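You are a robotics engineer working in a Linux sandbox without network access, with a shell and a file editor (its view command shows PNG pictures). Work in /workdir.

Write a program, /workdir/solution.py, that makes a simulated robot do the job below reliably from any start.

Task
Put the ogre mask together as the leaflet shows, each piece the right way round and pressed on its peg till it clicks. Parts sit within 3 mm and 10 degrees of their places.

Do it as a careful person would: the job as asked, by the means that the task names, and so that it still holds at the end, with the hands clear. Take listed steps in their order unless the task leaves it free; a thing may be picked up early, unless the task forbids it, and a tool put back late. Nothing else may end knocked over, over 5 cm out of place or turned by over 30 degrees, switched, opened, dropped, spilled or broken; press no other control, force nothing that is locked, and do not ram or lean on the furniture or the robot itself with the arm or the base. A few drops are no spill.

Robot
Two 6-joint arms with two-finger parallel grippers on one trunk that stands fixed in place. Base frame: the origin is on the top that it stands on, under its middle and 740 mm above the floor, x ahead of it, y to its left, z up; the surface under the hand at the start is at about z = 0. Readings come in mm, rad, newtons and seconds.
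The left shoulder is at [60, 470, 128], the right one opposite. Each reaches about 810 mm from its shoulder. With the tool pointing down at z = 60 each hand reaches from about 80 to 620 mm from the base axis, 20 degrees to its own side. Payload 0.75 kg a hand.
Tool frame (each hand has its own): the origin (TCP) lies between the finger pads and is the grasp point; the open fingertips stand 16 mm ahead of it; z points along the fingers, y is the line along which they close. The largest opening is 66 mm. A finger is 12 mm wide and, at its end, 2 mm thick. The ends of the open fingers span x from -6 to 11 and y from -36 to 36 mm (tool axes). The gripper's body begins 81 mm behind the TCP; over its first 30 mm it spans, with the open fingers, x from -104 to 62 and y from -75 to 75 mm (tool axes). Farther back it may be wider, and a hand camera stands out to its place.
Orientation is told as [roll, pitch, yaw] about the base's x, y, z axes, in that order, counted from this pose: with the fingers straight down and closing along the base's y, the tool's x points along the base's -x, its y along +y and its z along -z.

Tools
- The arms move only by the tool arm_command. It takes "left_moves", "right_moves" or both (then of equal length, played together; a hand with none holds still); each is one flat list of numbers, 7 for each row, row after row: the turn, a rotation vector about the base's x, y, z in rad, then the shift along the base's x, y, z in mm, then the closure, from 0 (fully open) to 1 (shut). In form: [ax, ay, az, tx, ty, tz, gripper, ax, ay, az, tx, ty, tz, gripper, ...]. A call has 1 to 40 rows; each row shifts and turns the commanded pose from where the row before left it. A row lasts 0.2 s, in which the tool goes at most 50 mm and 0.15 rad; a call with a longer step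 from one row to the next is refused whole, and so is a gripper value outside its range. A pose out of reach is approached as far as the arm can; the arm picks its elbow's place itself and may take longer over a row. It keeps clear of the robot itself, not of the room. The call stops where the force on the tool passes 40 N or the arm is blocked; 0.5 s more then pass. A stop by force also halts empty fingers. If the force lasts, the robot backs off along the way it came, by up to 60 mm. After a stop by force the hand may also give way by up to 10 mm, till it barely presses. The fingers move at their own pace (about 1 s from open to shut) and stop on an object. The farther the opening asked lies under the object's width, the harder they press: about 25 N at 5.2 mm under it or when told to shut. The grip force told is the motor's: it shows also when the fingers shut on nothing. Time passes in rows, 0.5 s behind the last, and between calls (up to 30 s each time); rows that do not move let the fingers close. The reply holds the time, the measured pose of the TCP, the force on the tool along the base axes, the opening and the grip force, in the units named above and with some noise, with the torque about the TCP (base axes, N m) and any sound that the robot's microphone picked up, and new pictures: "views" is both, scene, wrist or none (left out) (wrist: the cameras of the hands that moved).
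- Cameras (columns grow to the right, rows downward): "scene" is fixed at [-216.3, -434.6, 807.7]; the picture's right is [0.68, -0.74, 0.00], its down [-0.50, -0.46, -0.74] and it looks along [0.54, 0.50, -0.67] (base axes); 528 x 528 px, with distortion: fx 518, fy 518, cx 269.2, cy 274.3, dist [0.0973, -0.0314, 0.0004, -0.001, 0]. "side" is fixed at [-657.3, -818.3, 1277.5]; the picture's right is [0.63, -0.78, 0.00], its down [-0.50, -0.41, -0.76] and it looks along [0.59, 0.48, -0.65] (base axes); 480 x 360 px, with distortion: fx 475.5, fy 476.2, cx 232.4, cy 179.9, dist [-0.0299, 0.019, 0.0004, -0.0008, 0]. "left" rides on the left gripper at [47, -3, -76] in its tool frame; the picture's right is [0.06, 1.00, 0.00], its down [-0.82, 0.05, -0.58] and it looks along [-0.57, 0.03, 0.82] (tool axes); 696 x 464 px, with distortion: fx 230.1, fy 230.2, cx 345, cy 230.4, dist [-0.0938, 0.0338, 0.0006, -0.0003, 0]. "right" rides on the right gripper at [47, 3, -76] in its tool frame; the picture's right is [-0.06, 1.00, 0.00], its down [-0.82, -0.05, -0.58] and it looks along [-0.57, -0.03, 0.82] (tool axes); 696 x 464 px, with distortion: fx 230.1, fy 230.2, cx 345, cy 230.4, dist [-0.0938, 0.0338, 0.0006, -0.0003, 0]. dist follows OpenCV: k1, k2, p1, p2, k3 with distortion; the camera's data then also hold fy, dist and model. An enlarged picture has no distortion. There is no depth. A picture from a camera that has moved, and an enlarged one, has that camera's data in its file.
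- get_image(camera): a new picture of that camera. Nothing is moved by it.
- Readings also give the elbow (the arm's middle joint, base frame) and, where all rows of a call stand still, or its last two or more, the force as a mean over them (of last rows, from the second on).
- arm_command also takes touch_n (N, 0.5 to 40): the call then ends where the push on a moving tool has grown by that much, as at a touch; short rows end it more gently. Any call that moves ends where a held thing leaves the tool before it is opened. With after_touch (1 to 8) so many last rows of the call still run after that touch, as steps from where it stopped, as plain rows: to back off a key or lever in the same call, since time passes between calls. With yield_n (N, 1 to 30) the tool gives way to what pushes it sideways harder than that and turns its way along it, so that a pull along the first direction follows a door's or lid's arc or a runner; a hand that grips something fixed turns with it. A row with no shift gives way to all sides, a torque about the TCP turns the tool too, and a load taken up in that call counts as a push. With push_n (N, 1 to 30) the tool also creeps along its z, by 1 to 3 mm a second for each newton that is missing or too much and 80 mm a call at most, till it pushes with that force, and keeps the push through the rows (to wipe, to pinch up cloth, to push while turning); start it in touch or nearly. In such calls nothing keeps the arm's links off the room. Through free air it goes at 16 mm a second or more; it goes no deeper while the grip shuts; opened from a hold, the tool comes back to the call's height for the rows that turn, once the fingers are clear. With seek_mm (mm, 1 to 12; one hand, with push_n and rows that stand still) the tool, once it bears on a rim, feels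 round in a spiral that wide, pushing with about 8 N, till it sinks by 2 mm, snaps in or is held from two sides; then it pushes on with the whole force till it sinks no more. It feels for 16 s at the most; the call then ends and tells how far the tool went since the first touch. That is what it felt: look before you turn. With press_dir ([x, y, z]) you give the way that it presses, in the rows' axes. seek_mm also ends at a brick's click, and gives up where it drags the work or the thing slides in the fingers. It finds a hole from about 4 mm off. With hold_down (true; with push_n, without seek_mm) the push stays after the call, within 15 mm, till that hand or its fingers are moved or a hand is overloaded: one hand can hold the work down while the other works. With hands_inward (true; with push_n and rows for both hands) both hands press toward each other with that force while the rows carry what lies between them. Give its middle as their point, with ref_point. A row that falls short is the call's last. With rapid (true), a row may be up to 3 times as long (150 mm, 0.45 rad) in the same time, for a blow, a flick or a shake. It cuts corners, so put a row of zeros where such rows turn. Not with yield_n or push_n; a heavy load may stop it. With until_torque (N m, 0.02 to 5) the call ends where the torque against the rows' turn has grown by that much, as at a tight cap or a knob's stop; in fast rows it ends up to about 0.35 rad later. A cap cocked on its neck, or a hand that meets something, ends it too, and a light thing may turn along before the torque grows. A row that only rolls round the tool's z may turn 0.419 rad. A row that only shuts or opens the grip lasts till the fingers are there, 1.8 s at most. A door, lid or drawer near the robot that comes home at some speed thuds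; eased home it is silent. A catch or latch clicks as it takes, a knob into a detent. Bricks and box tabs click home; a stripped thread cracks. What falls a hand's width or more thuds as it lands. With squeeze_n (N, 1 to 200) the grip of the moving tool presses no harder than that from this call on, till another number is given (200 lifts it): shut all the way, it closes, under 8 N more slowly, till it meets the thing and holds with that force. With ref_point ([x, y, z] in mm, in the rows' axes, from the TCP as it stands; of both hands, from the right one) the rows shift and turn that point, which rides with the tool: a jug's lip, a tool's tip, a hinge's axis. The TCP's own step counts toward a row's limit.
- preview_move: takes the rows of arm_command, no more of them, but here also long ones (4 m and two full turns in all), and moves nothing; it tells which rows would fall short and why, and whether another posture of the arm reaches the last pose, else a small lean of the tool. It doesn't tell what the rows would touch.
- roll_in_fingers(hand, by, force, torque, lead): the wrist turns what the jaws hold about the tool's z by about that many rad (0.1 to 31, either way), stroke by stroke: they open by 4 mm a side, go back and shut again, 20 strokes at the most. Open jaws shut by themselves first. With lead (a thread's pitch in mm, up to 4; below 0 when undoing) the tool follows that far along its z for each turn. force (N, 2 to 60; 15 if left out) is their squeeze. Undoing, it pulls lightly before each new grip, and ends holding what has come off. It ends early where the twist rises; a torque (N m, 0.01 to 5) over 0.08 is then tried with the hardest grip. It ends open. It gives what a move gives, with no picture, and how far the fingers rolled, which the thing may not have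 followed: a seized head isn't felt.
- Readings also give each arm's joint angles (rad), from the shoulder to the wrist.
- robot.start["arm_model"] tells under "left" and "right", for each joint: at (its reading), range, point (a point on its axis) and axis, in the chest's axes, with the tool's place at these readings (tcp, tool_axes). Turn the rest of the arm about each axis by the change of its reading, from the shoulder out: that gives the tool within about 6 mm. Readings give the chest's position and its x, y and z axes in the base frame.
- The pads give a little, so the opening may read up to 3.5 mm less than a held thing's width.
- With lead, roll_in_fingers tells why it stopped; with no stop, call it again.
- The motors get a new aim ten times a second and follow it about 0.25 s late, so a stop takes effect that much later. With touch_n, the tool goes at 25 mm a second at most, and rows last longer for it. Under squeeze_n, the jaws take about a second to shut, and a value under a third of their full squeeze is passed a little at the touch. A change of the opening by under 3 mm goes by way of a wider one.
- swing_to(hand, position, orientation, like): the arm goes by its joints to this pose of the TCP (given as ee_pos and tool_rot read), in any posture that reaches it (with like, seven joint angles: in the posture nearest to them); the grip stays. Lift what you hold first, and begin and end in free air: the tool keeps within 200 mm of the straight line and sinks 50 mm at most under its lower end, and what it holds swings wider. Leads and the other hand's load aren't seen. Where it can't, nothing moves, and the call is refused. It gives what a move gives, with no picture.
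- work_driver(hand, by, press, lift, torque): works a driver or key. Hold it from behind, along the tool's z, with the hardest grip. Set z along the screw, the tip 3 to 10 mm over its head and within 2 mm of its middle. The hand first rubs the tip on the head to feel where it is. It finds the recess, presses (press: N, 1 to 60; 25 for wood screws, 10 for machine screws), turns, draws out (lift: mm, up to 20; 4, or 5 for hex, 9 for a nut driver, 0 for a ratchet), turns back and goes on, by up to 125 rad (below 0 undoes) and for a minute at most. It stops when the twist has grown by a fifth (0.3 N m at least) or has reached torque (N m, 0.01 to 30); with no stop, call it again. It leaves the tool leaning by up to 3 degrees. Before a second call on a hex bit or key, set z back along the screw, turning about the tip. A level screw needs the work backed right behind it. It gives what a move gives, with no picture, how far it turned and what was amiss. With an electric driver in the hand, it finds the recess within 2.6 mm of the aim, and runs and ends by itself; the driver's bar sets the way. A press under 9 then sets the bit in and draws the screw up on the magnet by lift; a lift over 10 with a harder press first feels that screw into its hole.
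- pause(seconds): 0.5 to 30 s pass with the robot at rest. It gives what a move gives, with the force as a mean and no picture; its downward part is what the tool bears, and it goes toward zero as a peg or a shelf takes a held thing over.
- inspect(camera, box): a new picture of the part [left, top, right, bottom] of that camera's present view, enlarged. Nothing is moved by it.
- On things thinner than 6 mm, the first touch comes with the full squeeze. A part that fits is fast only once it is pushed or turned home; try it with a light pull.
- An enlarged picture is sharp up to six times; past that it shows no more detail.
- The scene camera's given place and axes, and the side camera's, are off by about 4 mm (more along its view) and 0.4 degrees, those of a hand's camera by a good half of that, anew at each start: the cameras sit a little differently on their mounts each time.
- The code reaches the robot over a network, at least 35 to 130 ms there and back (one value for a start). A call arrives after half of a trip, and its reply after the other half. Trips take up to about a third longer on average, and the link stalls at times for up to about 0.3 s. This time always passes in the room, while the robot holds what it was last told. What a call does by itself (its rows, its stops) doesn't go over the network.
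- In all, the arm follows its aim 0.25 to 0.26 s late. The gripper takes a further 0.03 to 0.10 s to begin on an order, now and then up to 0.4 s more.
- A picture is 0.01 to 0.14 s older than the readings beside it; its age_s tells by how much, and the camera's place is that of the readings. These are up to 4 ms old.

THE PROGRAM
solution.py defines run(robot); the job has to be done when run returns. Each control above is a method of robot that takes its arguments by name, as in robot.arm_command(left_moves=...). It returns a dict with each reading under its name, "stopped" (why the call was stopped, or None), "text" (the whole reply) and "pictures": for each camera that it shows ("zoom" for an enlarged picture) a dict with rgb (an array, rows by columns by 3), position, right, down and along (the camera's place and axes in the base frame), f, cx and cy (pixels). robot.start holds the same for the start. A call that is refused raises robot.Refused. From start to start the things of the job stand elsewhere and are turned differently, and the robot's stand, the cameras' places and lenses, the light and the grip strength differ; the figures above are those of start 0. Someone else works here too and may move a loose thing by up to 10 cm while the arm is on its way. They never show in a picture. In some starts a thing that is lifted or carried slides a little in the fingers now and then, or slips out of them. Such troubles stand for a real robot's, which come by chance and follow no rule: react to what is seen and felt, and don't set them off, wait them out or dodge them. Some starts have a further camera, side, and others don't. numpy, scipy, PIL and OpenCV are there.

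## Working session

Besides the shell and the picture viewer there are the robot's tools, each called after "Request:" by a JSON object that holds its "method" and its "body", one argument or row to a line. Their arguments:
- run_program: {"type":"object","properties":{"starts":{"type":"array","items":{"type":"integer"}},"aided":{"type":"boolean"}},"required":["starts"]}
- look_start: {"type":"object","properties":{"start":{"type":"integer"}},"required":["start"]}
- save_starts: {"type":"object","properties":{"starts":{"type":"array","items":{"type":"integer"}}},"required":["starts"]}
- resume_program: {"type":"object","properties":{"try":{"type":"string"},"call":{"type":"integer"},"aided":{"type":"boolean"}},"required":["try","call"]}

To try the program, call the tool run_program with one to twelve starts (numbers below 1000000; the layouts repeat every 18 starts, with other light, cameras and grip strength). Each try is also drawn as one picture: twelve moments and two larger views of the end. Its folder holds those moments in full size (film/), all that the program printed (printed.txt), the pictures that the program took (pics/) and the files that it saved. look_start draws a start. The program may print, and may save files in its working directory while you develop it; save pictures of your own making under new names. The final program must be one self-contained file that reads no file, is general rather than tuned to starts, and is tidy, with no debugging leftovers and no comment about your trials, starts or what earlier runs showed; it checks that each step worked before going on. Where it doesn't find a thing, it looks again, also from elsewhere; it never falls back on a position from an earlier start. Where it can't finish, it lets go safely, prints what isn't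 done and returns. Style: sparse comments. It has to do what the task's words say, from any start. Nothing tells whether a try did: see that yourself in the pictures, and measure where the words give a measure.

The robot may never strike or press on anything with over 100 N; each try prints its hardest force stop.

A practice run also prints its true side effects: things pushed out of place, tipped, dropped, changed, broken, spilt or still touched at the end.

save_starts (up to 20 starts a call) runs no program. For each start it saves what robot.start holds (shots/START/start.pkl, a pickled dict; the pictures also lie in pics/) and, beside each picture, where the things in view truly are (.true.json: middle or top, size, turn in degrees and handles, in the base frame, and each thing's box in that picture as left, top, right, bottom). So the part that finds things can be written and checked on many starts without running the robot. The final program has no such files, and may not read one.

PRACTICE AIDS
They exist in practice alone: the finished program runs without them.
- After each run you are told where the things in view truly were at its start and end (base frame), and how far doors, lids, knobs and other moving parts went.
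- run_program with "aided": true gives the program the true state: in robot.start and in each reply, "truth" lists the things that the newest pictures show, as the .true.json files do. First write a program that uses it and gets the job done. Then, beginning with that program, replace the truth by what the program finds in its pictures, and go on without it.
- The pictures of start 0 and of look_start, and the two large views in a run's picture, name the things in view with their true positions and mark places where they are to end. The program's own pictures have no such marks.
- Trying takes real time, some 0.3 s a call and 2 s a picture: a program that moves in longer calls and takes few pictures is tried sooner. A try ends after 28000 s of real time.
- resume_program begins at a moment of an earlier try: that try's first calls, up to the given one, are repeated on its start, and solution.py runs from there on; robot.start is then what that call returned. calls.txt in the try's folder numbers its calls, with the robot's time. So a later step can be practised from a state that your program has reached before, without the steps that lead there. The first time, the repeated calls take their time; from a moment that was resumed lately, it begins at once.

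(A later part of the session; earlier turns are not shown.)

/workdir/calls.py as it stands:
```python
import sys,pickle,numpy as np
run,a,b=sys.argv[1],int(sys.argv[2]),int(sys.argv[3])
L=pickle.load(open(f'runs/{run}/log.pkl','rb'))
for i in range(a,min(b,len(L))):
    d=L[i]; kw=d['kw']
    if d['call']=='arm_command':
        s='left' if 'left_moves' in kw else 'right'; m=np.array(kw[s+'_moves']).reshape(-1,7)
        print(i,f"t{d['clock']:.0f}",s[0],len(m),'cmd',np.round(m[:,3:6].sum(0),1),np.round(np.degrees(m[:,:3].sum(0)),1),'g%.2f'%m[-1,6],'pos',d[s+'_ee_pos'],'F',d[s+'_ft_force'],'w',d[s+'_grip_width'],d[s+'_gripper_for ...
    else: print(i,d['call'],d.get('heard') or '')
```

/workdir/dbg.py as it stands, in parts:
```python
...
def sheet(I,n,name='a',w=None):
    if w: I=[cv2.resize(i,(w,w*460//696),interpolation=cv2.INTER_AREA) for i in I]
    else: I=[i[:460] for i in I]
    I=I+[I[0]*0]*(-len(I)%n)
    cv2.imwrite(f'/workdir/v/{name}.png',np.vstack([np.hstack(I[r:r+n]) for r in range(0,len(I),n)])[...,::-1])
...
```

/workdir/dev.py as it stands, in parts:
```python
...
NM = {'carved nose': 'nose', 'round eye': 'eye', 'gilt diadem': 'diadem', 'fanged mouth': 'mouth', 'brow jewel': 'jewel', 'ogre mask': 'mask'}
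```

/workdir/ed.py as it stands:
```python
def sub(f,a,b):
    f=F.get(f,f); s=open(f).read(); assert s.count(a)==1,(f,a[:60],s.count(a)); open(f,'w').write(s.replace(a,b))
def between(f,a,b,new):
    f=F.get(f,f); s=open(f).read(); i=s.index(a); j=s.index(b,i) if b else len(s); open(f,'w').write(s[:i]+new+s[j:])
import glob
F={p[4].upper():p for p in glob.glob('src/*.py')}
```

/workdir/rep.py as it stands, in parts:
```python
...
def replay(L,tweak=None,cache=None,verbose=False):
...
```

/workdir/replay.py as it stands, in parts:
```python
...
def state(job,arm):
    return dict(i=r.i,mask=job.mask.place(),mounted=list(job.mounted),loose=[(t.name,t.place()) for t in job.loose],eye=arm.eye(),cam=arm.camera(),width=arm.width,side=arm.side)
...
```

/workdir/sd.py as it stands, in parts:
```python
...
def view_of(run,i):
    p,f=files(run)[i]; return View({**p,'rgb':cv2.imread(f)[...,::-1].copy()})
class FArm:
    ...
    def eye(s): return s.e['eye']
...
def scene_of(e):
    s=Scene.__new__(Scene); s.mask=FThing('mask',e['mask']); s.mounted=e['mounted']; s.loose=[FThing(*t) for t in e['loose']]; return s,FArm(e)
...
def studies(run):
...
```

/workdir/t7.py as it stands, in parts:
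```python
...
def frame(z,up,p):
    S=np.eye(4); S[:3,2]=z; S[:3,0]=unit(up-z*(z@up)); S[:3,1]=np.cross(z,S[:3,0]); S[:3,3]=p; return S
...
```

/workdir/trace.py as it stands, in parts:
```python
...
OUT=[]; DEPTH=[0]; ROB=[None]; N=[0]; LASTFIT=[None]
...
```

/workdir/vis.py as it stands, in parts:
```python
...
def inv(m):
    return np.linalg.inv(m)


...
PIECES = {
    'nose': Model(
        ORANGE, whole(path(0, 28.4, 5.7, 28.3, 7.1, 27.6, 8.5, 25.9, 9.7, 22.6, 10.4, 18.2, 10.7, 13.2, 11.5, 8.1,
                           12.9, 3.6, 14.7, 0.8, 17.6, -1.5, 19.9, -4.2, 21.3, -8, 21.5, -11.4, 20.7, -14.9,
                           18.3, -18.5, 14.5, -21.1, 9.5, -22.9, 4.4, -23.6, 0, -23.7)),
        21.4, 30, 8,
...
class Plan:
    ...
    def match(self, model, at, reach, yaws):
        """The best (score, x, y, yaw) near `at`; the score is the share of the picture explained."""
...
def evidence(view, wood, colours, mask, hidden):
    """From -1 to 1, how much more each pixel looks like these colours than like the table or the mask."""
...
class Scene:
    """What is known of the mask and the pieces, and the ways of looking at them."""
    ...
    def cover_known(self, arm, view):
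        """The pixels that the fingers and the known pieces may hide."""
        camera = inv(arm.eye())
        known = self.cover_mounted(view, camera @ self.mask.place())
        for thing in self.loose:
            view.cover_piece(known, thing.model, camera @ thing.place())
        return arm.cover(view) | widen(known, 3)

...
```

```bash
cd /workdir && cat > rt.py <<'EOF'
import sys,re
num=lambda s: [float(x) for x in re.findall(r'-?\d+\.?\d*',s)]
import numpy as np
for run in sys.argv[1:]:
    print('==',run); out=''; odd=None; tops=[]; last=None
    for l in open(f'runs/{run}/trace.txt'):
        i=l[:4].strip()
        if '@@' in l: out+='\n'+i+' DROP '+l.split('DROP ')[1].split(' over')[0]+':'
        elif 'odd_spot' in l:
            r=l.split('->')[1]; odd=None if 'None' in r else num(r)[:2]; out+='.' if odd is None else ''; tops=[]
        elif 'all round' in l: tops.append(num(l.split('all round')[1])[:2])
        elif '< study' in l:
            T=[num(t) for t in re.findall(r'\[[^\]]*\] yaw \S+ tilt \S+',l)]; T.sort(key=lambda t:np.hypot(t[0]-odd[0],t[1]-odd[1]))
            b=max(tops,default=[0,0]); near=T and np.hypot(T[0][0]-odd[0],T[0][1]-odd[1])<60
            out+=f" [{i} "+(f"({T[0][0]:.0f},{T[0][1]:.0f},{T[0][2]:.0f}) t{T[0][4]:.0f}" if near else f"x({odd[0]:.0f},{odd[1]:.0f})")+f" {'no' if '-> None' in l else ''}{b[1]:.0f}/{b[0]:.2f}]"
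        elif re.match(r' *\d+ +take ',l) and 'move_stray' in (last or ''): out+=' take'+l.split('take ')[1][0]+l.split(' w ')[1].strip()[:2]
        elif '!!' in l:
            m=l.split('!!')[1].split(':',1)[1].strip()[:40]
            if not out.endswith(m+'!'): out+=' !'+m+'!'
        elif 'thud' in l or 'pop' in l: out+=' *'+l.split('heard=')[1].strip()
        elif '> mount' in l: out+=f' M{i}'
        if '> ' in l[:14] : last=l
    print(out)
EOF
python3 rt.py 025_start3{1,2,3,4,5,7}
python3 - <<'EOF'
from ed import *
between('replay.py','_ev=S.evidence','S.run(r)','''_ck=S.Scene.cover_known
def ck(s,arm,view):
    f=inspect.stack()[1]; l=f.frame.f_locals
    if f.function!='spot_pieces':
        OUT.append(dict(state(s,arm),fn=f.function,name=l['name'],point=l.get('point'),wood=l['wood'],truth=[t for d in L[r.i:r.i+1] for t in (d.get('truth') or []) if S.NM.get(t['name'],t['name'])==l['name']]))
        pickle.dump(OUT,open(f'/workdir/v/study_{run}.pkl','wb'))
    return _ck(s,arm,view)
S.Scene.cover_known=ck
''')
EOF
(for s in 31 33 34; do OMP_NUM_THREADS=1 python3 replay.py 025_start$s; done > /tmp/ra.txt 2>&1 &); (for s in 35 37 32; do OMP_NUM_THREADS=1 python3 replay.py 025_start$s; done > /tmp/rb.txt 2>&1 &)
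```

```text
== 025_start31

70 DROP nose: [90 (193,-37,26) t90 no91/0.21].. [106 x(312,-144) no122/0.12]..... [131 x(400,352) no61/0.21]..... !no nose is to be seen! [159 (193,-37,26) t90 no93/0.22].. [175 x(312,-144) no72/0.11]..... [200 x(400,352) no62/0.20]..... !no nose is to be seen! [228 (193,-37,26) t90 no93/0.28].. [245 x(312,-144) no74/0.12]..... [271 x(400,352) no59/0.18]..... !no nose is to be seen! [299 (193,-37,26) t90 no99/0.24]........ [329 x(400,352) no75/0.15].... [353 x(308,-168) no119/0.19] !no nose is to be seen! [363 (193,-37,26) t90 no90/0.50]........ [393 x(400,352) no62/0.20].... [420 x(308,-168) no143/0.07] !no nose is to be seen! [430 (193,-37,26) t90 89/0.75] takeR41 [460 (312,-402,15) t0 1/0.99] M470
523 DROP eye: [541 (269,-99,38) t177 177/0.93] takeR28 [571 (311,-368,10) t155 155/0.98] takeR28 [602 (312,-389,10) t0 1/0.98] M613
667 DROP moustache: [687 (302,-28,13) t33 33/0.78] takeR19 [720 (312,-383,8) t0 1/0.90] M732
798 DROP ear ornament: [817 (197,-219,27) t87 no86/0.15] [827 (197,-219,27) t87 no100/0.12].. [844 (386,346,10) t0 1/0.95] M877 !the piece has slid in the fingers!
== 025_start32

70 DROP nose: [87 x(336,-132) no82/0.11] [100 (295,-50,38) t161 160/0.93] takeR41 [133 (318,-404,15) t0 1/0.99] M143
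202 DROP eye: [223 (298,-66,38) t1 2/0.93] takeR28 [258 (311,-382,10) t0 1/0.98] M269
329 DROP moustache: [348 (243,-252,8) t0 0/0.93] !the moustache is not where it was!.. [371 x(616,448) no88/0.19] [382 (154,-210,8) t0 0/0.95] M392
471 DROP ear ornament: [488 (410,-288,10) t180 180/0.94] takeR24 [522 (310,-421,10) t0 0/0.96] M534
== 025_start33

74 DROP nose: [90 (259,63,11) t162 162/1.00] takeR42 [132 (256,-320,11) t162 162/0.95] takeR42 [169 (325,-388,15) t0 1/0.93] M182
243 DROP eye: [268 (236,-206,10) t176 176/0.95] takeR29 [313 (332,-438,10) t180 179/0.97] takeR28 [355 (330,-444,10) t155 156/0.97] takeR28 [394 (322,-440,10) t155 155/0.97] takeR28 !the eye cannot be laid upright! [434 (334,-434,10) t155 156/0.99] takeR29 [478 (310,-436,10) t180 180/0.98] takeR29 [517 (316,-453,10) t155 156/1.00] takeR28 [557 (319,-436,10) t180 179/0.97] takeR28 !the eye cannot be laid upright! [596 (314,-441,10) t155 155/0.98] takeR28 [636 (319,-437,10) t180 179/0.97] takeR29 [676 (319,-390,10) t0 2/0.91] M692
751 DROP moustache: [777 (334,-107,42) t35 no55/0.39] [796 x(348,-40) no54/0.18]. [811 (334,-107,42) t35 no76/0.23]... [835 x(272,-168) no131/0.23]..... [868 x(696,480) no90/0.16]. !no moustache is to be seen! [890 (334,-107,42) t35 35/0.84] takeR21
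== 025_start34

54 DROP eye: [72 (222,-151,39) t3 2/0.90] takeR28 [105 (326,-376,10) t0 2/0.90] M116
175 DROP diadem: [195 (325,-118,43) t9 no111/0.39] [206 x(364,-168) no117/0.32] [219 (325,-118,43) t9 9/0.97] takeR44 [247 (327,-378,12) t0 0/0.96] M258
314 DROP eyebrow: [331 (315,-165,42) t33 no116/0.42].............. !no eyebrow is to be seen! [380 (315,-165,42) t33 no53/0.36].............. !no eyebrow is to be seen! [430 (315,-165,42) t33 no118/0.39].............. !no eyebrow is to be seen! [482 (315,-165,42) t33 no162/0.46].............. !no eyebrow is to be seen! [533 (315,-165,42) t33 no167/0.42].............. !no eyebrow is to be seen! [580 (315,-165,42) t33 no63/0.47].............. !no eyebrow is to be seen! [629 (315,-165,42) t33 no118/0.37].............. !no eyebrow is to be seen!
== 025_start35
 !the nose is not where it was!
84 DROP nose: [101 (229,-208,15) t0 1/0.99] !the fingers came down on something! M204
264 DROP eye: [284 (265,-50,39) t2 3/0.97] takeR28 [313 (314,-383,10) t0 1/1.00] M324
386 DROP moustache: [404 (383,-135,37) t179 no63/0.32] [414 (383,-135,37) t179 no50/0.43]..... [437 x(252,-136) no50/0.23] [447 x(316,-108) no85/0.37] [462 x(412,-204) no163/0.50]. [476 x(364,-28) no115/0.17]. [495 x(696,484) no0/0.00]. !no moustache is to be seen! [511 (383,-135,37) t179 no82/0.39] [525 (383,-135,37) t179 174/0.88] takeR19 [554 (294,-434,13) t90 no70/0.35] [564 (294,-434,13) t90 89/0.71] takeR14. [596 (315,-388,8) t0 1/0.92] M607
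682 DROP ear ornament: [699 (281,-122,48) t92 no93/0.34].............. !no ear ornament is to be seen! [744 (281,-122,48) t92 no93/0.35].............. !no ear ornament is to be seen! [791 (281,-122,48) t92 88/0.57] takeR18 [821 (297,-359,13) t90 91/0.74] takeR19 [852 (317,-346,10) t180 180/0.95] takeR24 !the arm fell short! [889 (312,-326,10) t180 no9/0.46]....
== 025_start37

48 DROP nose: [66 (388,-12,11) t162 162/0.98] takeR41 [97 (370,-397,11) t162 163/0.99] takeR41 *thud [133 (324,-450,26) t90 89/0.89] takeR24 [167 (322,-395,15) t0 1/0.98] M177
212 DROP eye: [233 (95,5,10) t0 1/0.83] M246 !the moustache did not come down flat! [308 (154,28,23) t0 no104/0.34]... [328 x(572,476) no116/0.50].. [344 x(188,-76) no51/0.31] [355 x(316,-40) no100/0.16].. [376 (154,28,23) t0 no129/0.41]. [395 x(492,472) no110/0.21]. !no moustache is to be seen! [409 x(328,-44) no95/0.19] [424 (154,28,23) t0 no122/0.35].. [443 x(572,472) no113/0.54] [460 (154,28,23) t0 no55/0.43]. [476 x(232,-176) no42/0.06]..... [507 x(520,468) no75/0.21]. !no moustache is to be seen! [525 (154,28,23) t0 no108/0.30]... [543 x(572,472) 117/0.57] !the fingers missed the moustache! [565 x(512,468) no76/0.21] [579 x(580,508) no0/0.00]. [598 (154,28,23) t0 no149/0.31] [612 x(604,448) no94/0.04] [628 (154,28,23) t0 no107/0.34]. [645 x(232,-176) no145/0.07] [655 x(316,-40) no82/0.26].. [679 x(260,-28) no99/0.09]. [696 x(560,464) 112/0.58] !the fingers missed the moustache! [719 x(696,436) no90/0.41] [733 x(596,496) no0/0.00]. [751 (154,28,23) t0 no4/0.51] [766 x(608,448) no86/0.18] [782 (154,28,23) t0 no59/0.41] [797 x(564,464) 112/0.60] !the fingers missed the moustache! [823 x(696,436) no88/0.11] [838 x(596,508) no0/0.00]. [856 (154,28,23) t0 no14/0.35] [873 x(516,468) no77/0.19] [889 (154,28,23) t0 no70/0.40].
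```

```bash
cd /workdir
sleep 420; cat /tmp/ra.txt /tmp/rb.txt | cut -c1-60; ls v/study*; python3 calls.py 025_start33 330 345 | cut -c1-150; grep -A8 "^ 355.*move_stray" runs/025_start33/trace.txt | cut -c1-200;  grep -A8 "^ 571.*move_stray" runs/025_start31/trace.txt | cut -c1-200
```

```text
    self.drive(q, 30 if self.held else 45)
    ~~~~~~~~~~^^^^^^^^^^^^^^^^^^^^^^^^^^^^
  File "/workdir/runs/025_start31/solution.py", line 852, in
    self.follow((path + leads)[1:], slack, 0.5)
    ~~~~~~~~~~~^^^^^^^^^^^^^^^^^^^^^^^^^^^^^^^^
  File "/workdir/runs/025_start31/solution.py", line 843, in
    self.send([*aims, aims[-1]])
    ~~~~~~~~~^^^^^^^^^^^^^^^^^^^
  File "/workdir/runs/025_start31/solution.py", line 2010, i
    if len(ROB[0].log)>900: raise RuntimeError('long enough'
                            ^^^^^^^^^^^^^^^^^^^^^^^^^^^^^^^^
RuntimeError: long enough

cpu 354 mounted 3 setbacks 6 ['find_stray: no nose is to be 
    self.drive(q, 30 if self.held else 45)
    ~~~~~~~~~~^^^^^^^^^^^^^^^^^^^^^^^^^^^^
  File "/workdir/runs/025_start35/solution.py", line 852, in
    self.follow((path + leads)[1:], slack, 0.5)
    ~~~~~~~~~~~^^^^^^^^^^^^^^^^^^^^^^^^^^^^^^^^
  File "/workdir/runs/025_start35/solution.py", line 843, in
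    self.send([*aims, aims[-1]])
    ~~~~~~~~~^^^^^^^^^^^^^^^^^^^
  File "/workdir/runs/025_start35/solution.py", line 2010, i
    if len(ROB[0].log)>900: raise RuntimeError('long enough'
                            ^^^^^^^^^^^^^^^^^^^^^^^^^^^^^^^^
RuntimeError: long enough

cpu 329 mounted 3 setbacks 6 ['see_piece: the nose is not wh
v/study_024_start27.pkl
v/study_024_start28.pkl
v/study_024_start29.pkl
v/study_024_start30.pkl
v/study_025_start31.pkl
v/study_025_start33.pkl
v/study_025_start35.pkl
v/study_025_start37.pkl
330 t615 r 5 cmd [ -1.8   0.7 -17. ] [-0.9  0.2  1.4] g1.00 pos [326.9, -396.4, 102.5] F [-5.1, 1.9, 4.8] w 28.6 21.5  
331 t616 r 3 cmd [ 0.3 -0.5 -7.1] [0.2 0.  0.2] g1.00 pos [327.3, -396.5, 95.9] F [-3.4, 1.9, 4.3] w 28.6 21.5  
332 t618 r 2 cmd [ 0.5 -0.3 -2.8] [-1.   0.1  0.3] g1.00 pos [327.2, -396.9, 91.7] F [-4.5, 2.2, 3.7] w 28.6 21.5  
333 t618 r 1 cmd [0. 0. 0.] [-0.  0.  0.] g0.45 pos [327.4, -396.9, 91.3] F [-3.6, 1.5, 2.8] w 36.6 0.2  
334 t620 r 5 cmd [ -0.3 -37.    7. ] [-0.1 -0.7 -0.5] g0.45 pos [327.0, -431.5, 96.7] F [-2.5, 3.0, -1.9] w 36.6 0.1  
335 t621 r 1 cmd [0. 0. 0.] [-0.  0. -0.] g0.00 pos [327.4, -432.4, 96.6] F [-1.1, 0.8, -1.4] w 66.0 0.1  
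336 t623 r 3 cmd [-2.2  1.3 43.9] [-0.  -0.2  0. ] g0.00 pos [327.3, -432.8, 138.9] F [4.1, -1.8, -5.4] w 66.0 0.1  
337 t628 r 23 cmd [-2.4 45.8 91.4] [-95.6   9.3  -6.2] g0.00 pos [322.1, -388.0, 230.0] F [-5.5, -1.9, -5.2] w 66.0 0.0  
338 t629 r 2 cmd [-8.9 -0.3  0.1] [ 0.5 -0.1 -0.4] g0.00 pos [317.8, -388.1, 230.9] F [7.2, 1.6, 2.5] w 66.0 0.1  
339 t630 r 2 cmd [-2.3 -0.5 -2.8] [-0.1  0.4 -0.4] g0.00 pos [315.0, -388.2, 228.6] F [7.3, 2.4, 4.9] w 66.0 0.1  
340 get_image 
341 t637 r 25 cmd [  89.2   28.3 -122.1] [  -2.9    2.6 -115.6] g0.00 pos [396.9, -361.8, 105.3] F [-7.3, -2.8, -1.1] w 66.0 0.1  
342 t638 r 2 cmd [ 2.8 -0.2  7.6] [ 1.5 -1.6 -0.2] g0.00 pos [400.1, -360.9, 106.5] F [2.1, 0.8, -3.2] w 66.0 0.2  
343 t639 r 2 cmd [-0.2  0.5  2.1] [ 0.7 -0.4 -0.2] g0.00 pos [400.4, -359.7, 108.9] F [2.7, 1.5, -4.4] w 66.0 0.0  
344 inspect 
 355  > move_stray eye <330.9 -452.2 18.3 | -139.0 68.1 163.4>
 363   descend R <330.8 -453.2 11.9 | -37.1 12.2 68.0> 1.50 -> -0.75 [3] <-0.1 0.6 -1.0 | -0.2 -0.4 0.2>
 364   take R eye <330.9 -452.2 18.3 | -139.0 68.1 163.4> -> None [1] w 28.7
 372   descend R <320.6 -387.2 42.1 | -41.9 0.1 -164.7> 4 1.50 -> -0.17 [3] <-0.5 0.2 -0.3 | 0.4 0.7 -1.0>
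 375  > find_stray eye [ 320. -380.]
 380   odd_spot R eye [198. 167. 122.] () -> [ 324. -440.    8.] [0] 
 380   > study R eye [ 324. -440.    8.] [198. 167. 122.]
 394    all round 0.97 tilt 155 mid [ 324.9 -445.2    9.8]
 394    all round 0.97 tilt 155 mid [ 325.1 -445.1    9.7]
 571  > move_stray eye <320.2 -372.4 18.5 | -154.7 4.8 144.1>
 577   descend R <318.6 -372.9 12.2 | -31.5 24.9 68.3> 1.50 -> 0.76 [3] <-0.4 -0.4 0.7 | -0.5 -0.7 -0.2>
 578   take R eye <320.2 -372.4 18.5 | -154.7 4.8 144.1> -> None [1] w 28.8
 585   descend R <319.7 -388.1 42.1 | -44.4 -0.5 120.6> 4 1.50 -> -0.79 [3] <0.6 -0.4 -0.4 | -0.2 0.9 -1.0>
 588  > find_stray eye [ 320.   -382.56]
 591   odd_spot R eye [180. 155. 118.] () -> [ 312. -396.    8.] [0] 
 591   > study R eye [ 312. -396.    8.] [180. 155. 118.]
 602    all round 0.98 tilt 1 mid [ 321.7 -389.5    8.4]
 602    all round 0.61 tilt 177 mid [ 320.5 -389.7    3. ]
```

```bash
cd /workdir && cat > sv.py <<'EOF'
from sd import *
import sys
I=[]
for a in sys.argv[1:]:
    run,i=a.split(':'); run='025_start'+run if len(run)<3 else run
    E=next(E for E in studies(run) if E[-1]['i']>=int(i)-1); r=[]
    for e in (E+E)[:4]:
        v=view_of(run,e['i']); s,arm=scene_of(e); m=PIECES[e['name']]
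        odd=evidence(v,e['wood'],[m.colour]+[k[0] for k in m.marks],inv(arm.eye())@e['mask'],s.cover_known(arm,v))
        r.append((np.uint8(v.rgb),np.uint8(np.dstack([odd*127+127]*3))))
    I+=[r[0][0],r[0][1],r[1][0],r[1][1],r[2][0],r[2][1],r[3][0],r[3][1]]
sheet(I,8,w=232)
EOF
sleep 200; python3 sv.py 31:90 31:817 33:777 35:404 35:554 35:699 35:889 37:308 34:331
```

```text
Traceback (most recent call last):
  File "/workdir/sv.py", line 6, in <module>
    E=next(E for E in studies(run) if E[-1]['i']>=int(i)-1); r=[]
                      ~~~~~~~^^^^^
  File "/workdir/sd.py", line 26, in studies
    for e in entries(run):
             ~~~~~~~^^^^^
  File "/workdir/sd.py", line 23, in entries
    def entries(run): return pickle.load(open(f'v/study_{run}.pkl','rb'))
                                         ~~~~^^^^^^^^^^^^^^^^^^^^^^^^^^^
FileNotFoundError: [Errno 2] No such file or directory: 'v/study_025_start34.pkl'
```

View /workdir/v/a.png

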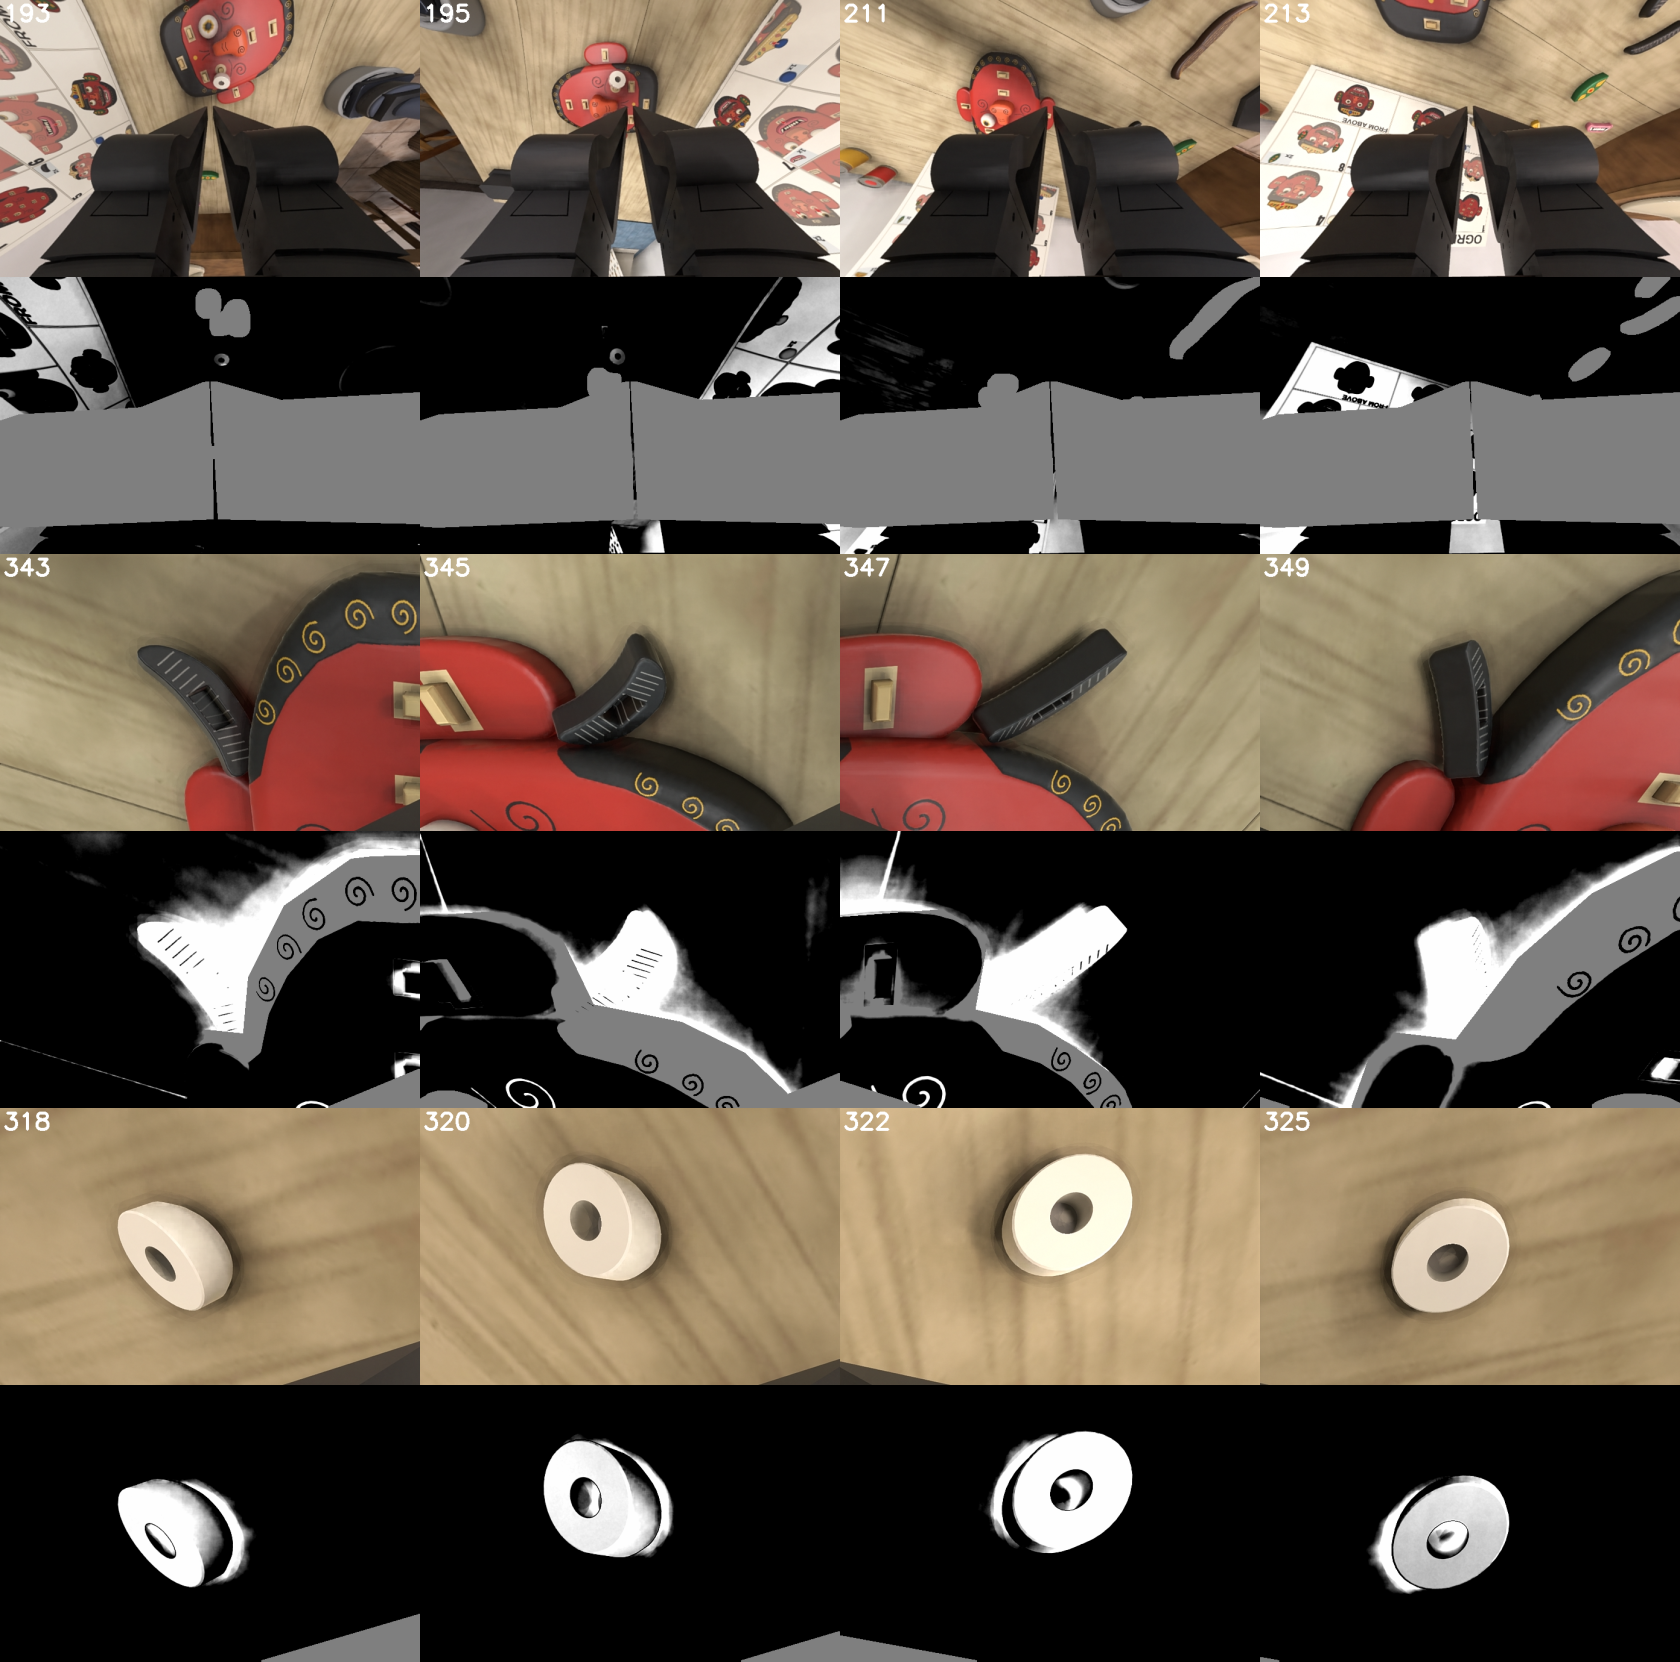

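```bash
cd /workdir && sleep 150; python3 sv.py 31:90 31:817 33:777 35:404 35:554 35:699 35:889 37:308 34:331 && echo drawn
```

```text
drawn
```

```bash
cd /workdir && ls && wc -l src/*.py
```

```text
build.sh
c_parts_old.txt
cal0.pkl
cal13.pkl
calls.py
col.py
common.py
dbg.py
dev.py
dev2.py
e1.py
e10.py
e11.py
e2.py
e3.py
e4.py
e5.py
e6.py
e7.py
e8.py
e9.py
ed.py
fits6.pkl
g1.py
grasps.py
half.npy
k1.py
k10.py
k2.py
k3.py
k4.py
k5.py
k6.py
k7.py
k8.py
k9.py
lst.py
m1.py
m10.py
m11.py
m12.py
m2.py
m3.py
m4.py
m5.py
m6.py
m7.py
m8.py
m9.py
mk.sh
mk2.sh
obs.py
p1.py
p2.py
p3.py
p4.py
p5.py
pics
plot.py
poses0.pkl
poses1.pkl
poses2.pkl
poses3.pkl
rec.py
rep.py
rep2.py
replay.py
rt.py
rt.sh
runs
s1.py
s2.py
s3.py
s4.py
s5.py
s6.py
s7.py
s8.py
sd.py
seg.pkl
sfm.py
sh.py
shots
show.py
slides.py
solution.py
src
st.py
st2.py
start0
stats.py
sv.py
t1.py
t2.py
t3.py
t4.py
t5.py
t6.py
t7.py
t8.py
t9.py
tr.py
trace.py
u1.py
u2.py
u3.py
u4.py
u5.py
u6.py
under.pkl
under2.pkl
v
vis.py
x1.py
   91 src/a_head.py
  157 src/b_models.py
   61 src/c_parts.py
  407 src/d_vision.py
  149 src/e_arm.py
   75 src/f_belief.py
  257 src/g_hand.py
  248 src/h_scene.py
  260 src/i_handling.py
  181 src/j_job.py
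 1886 total
```

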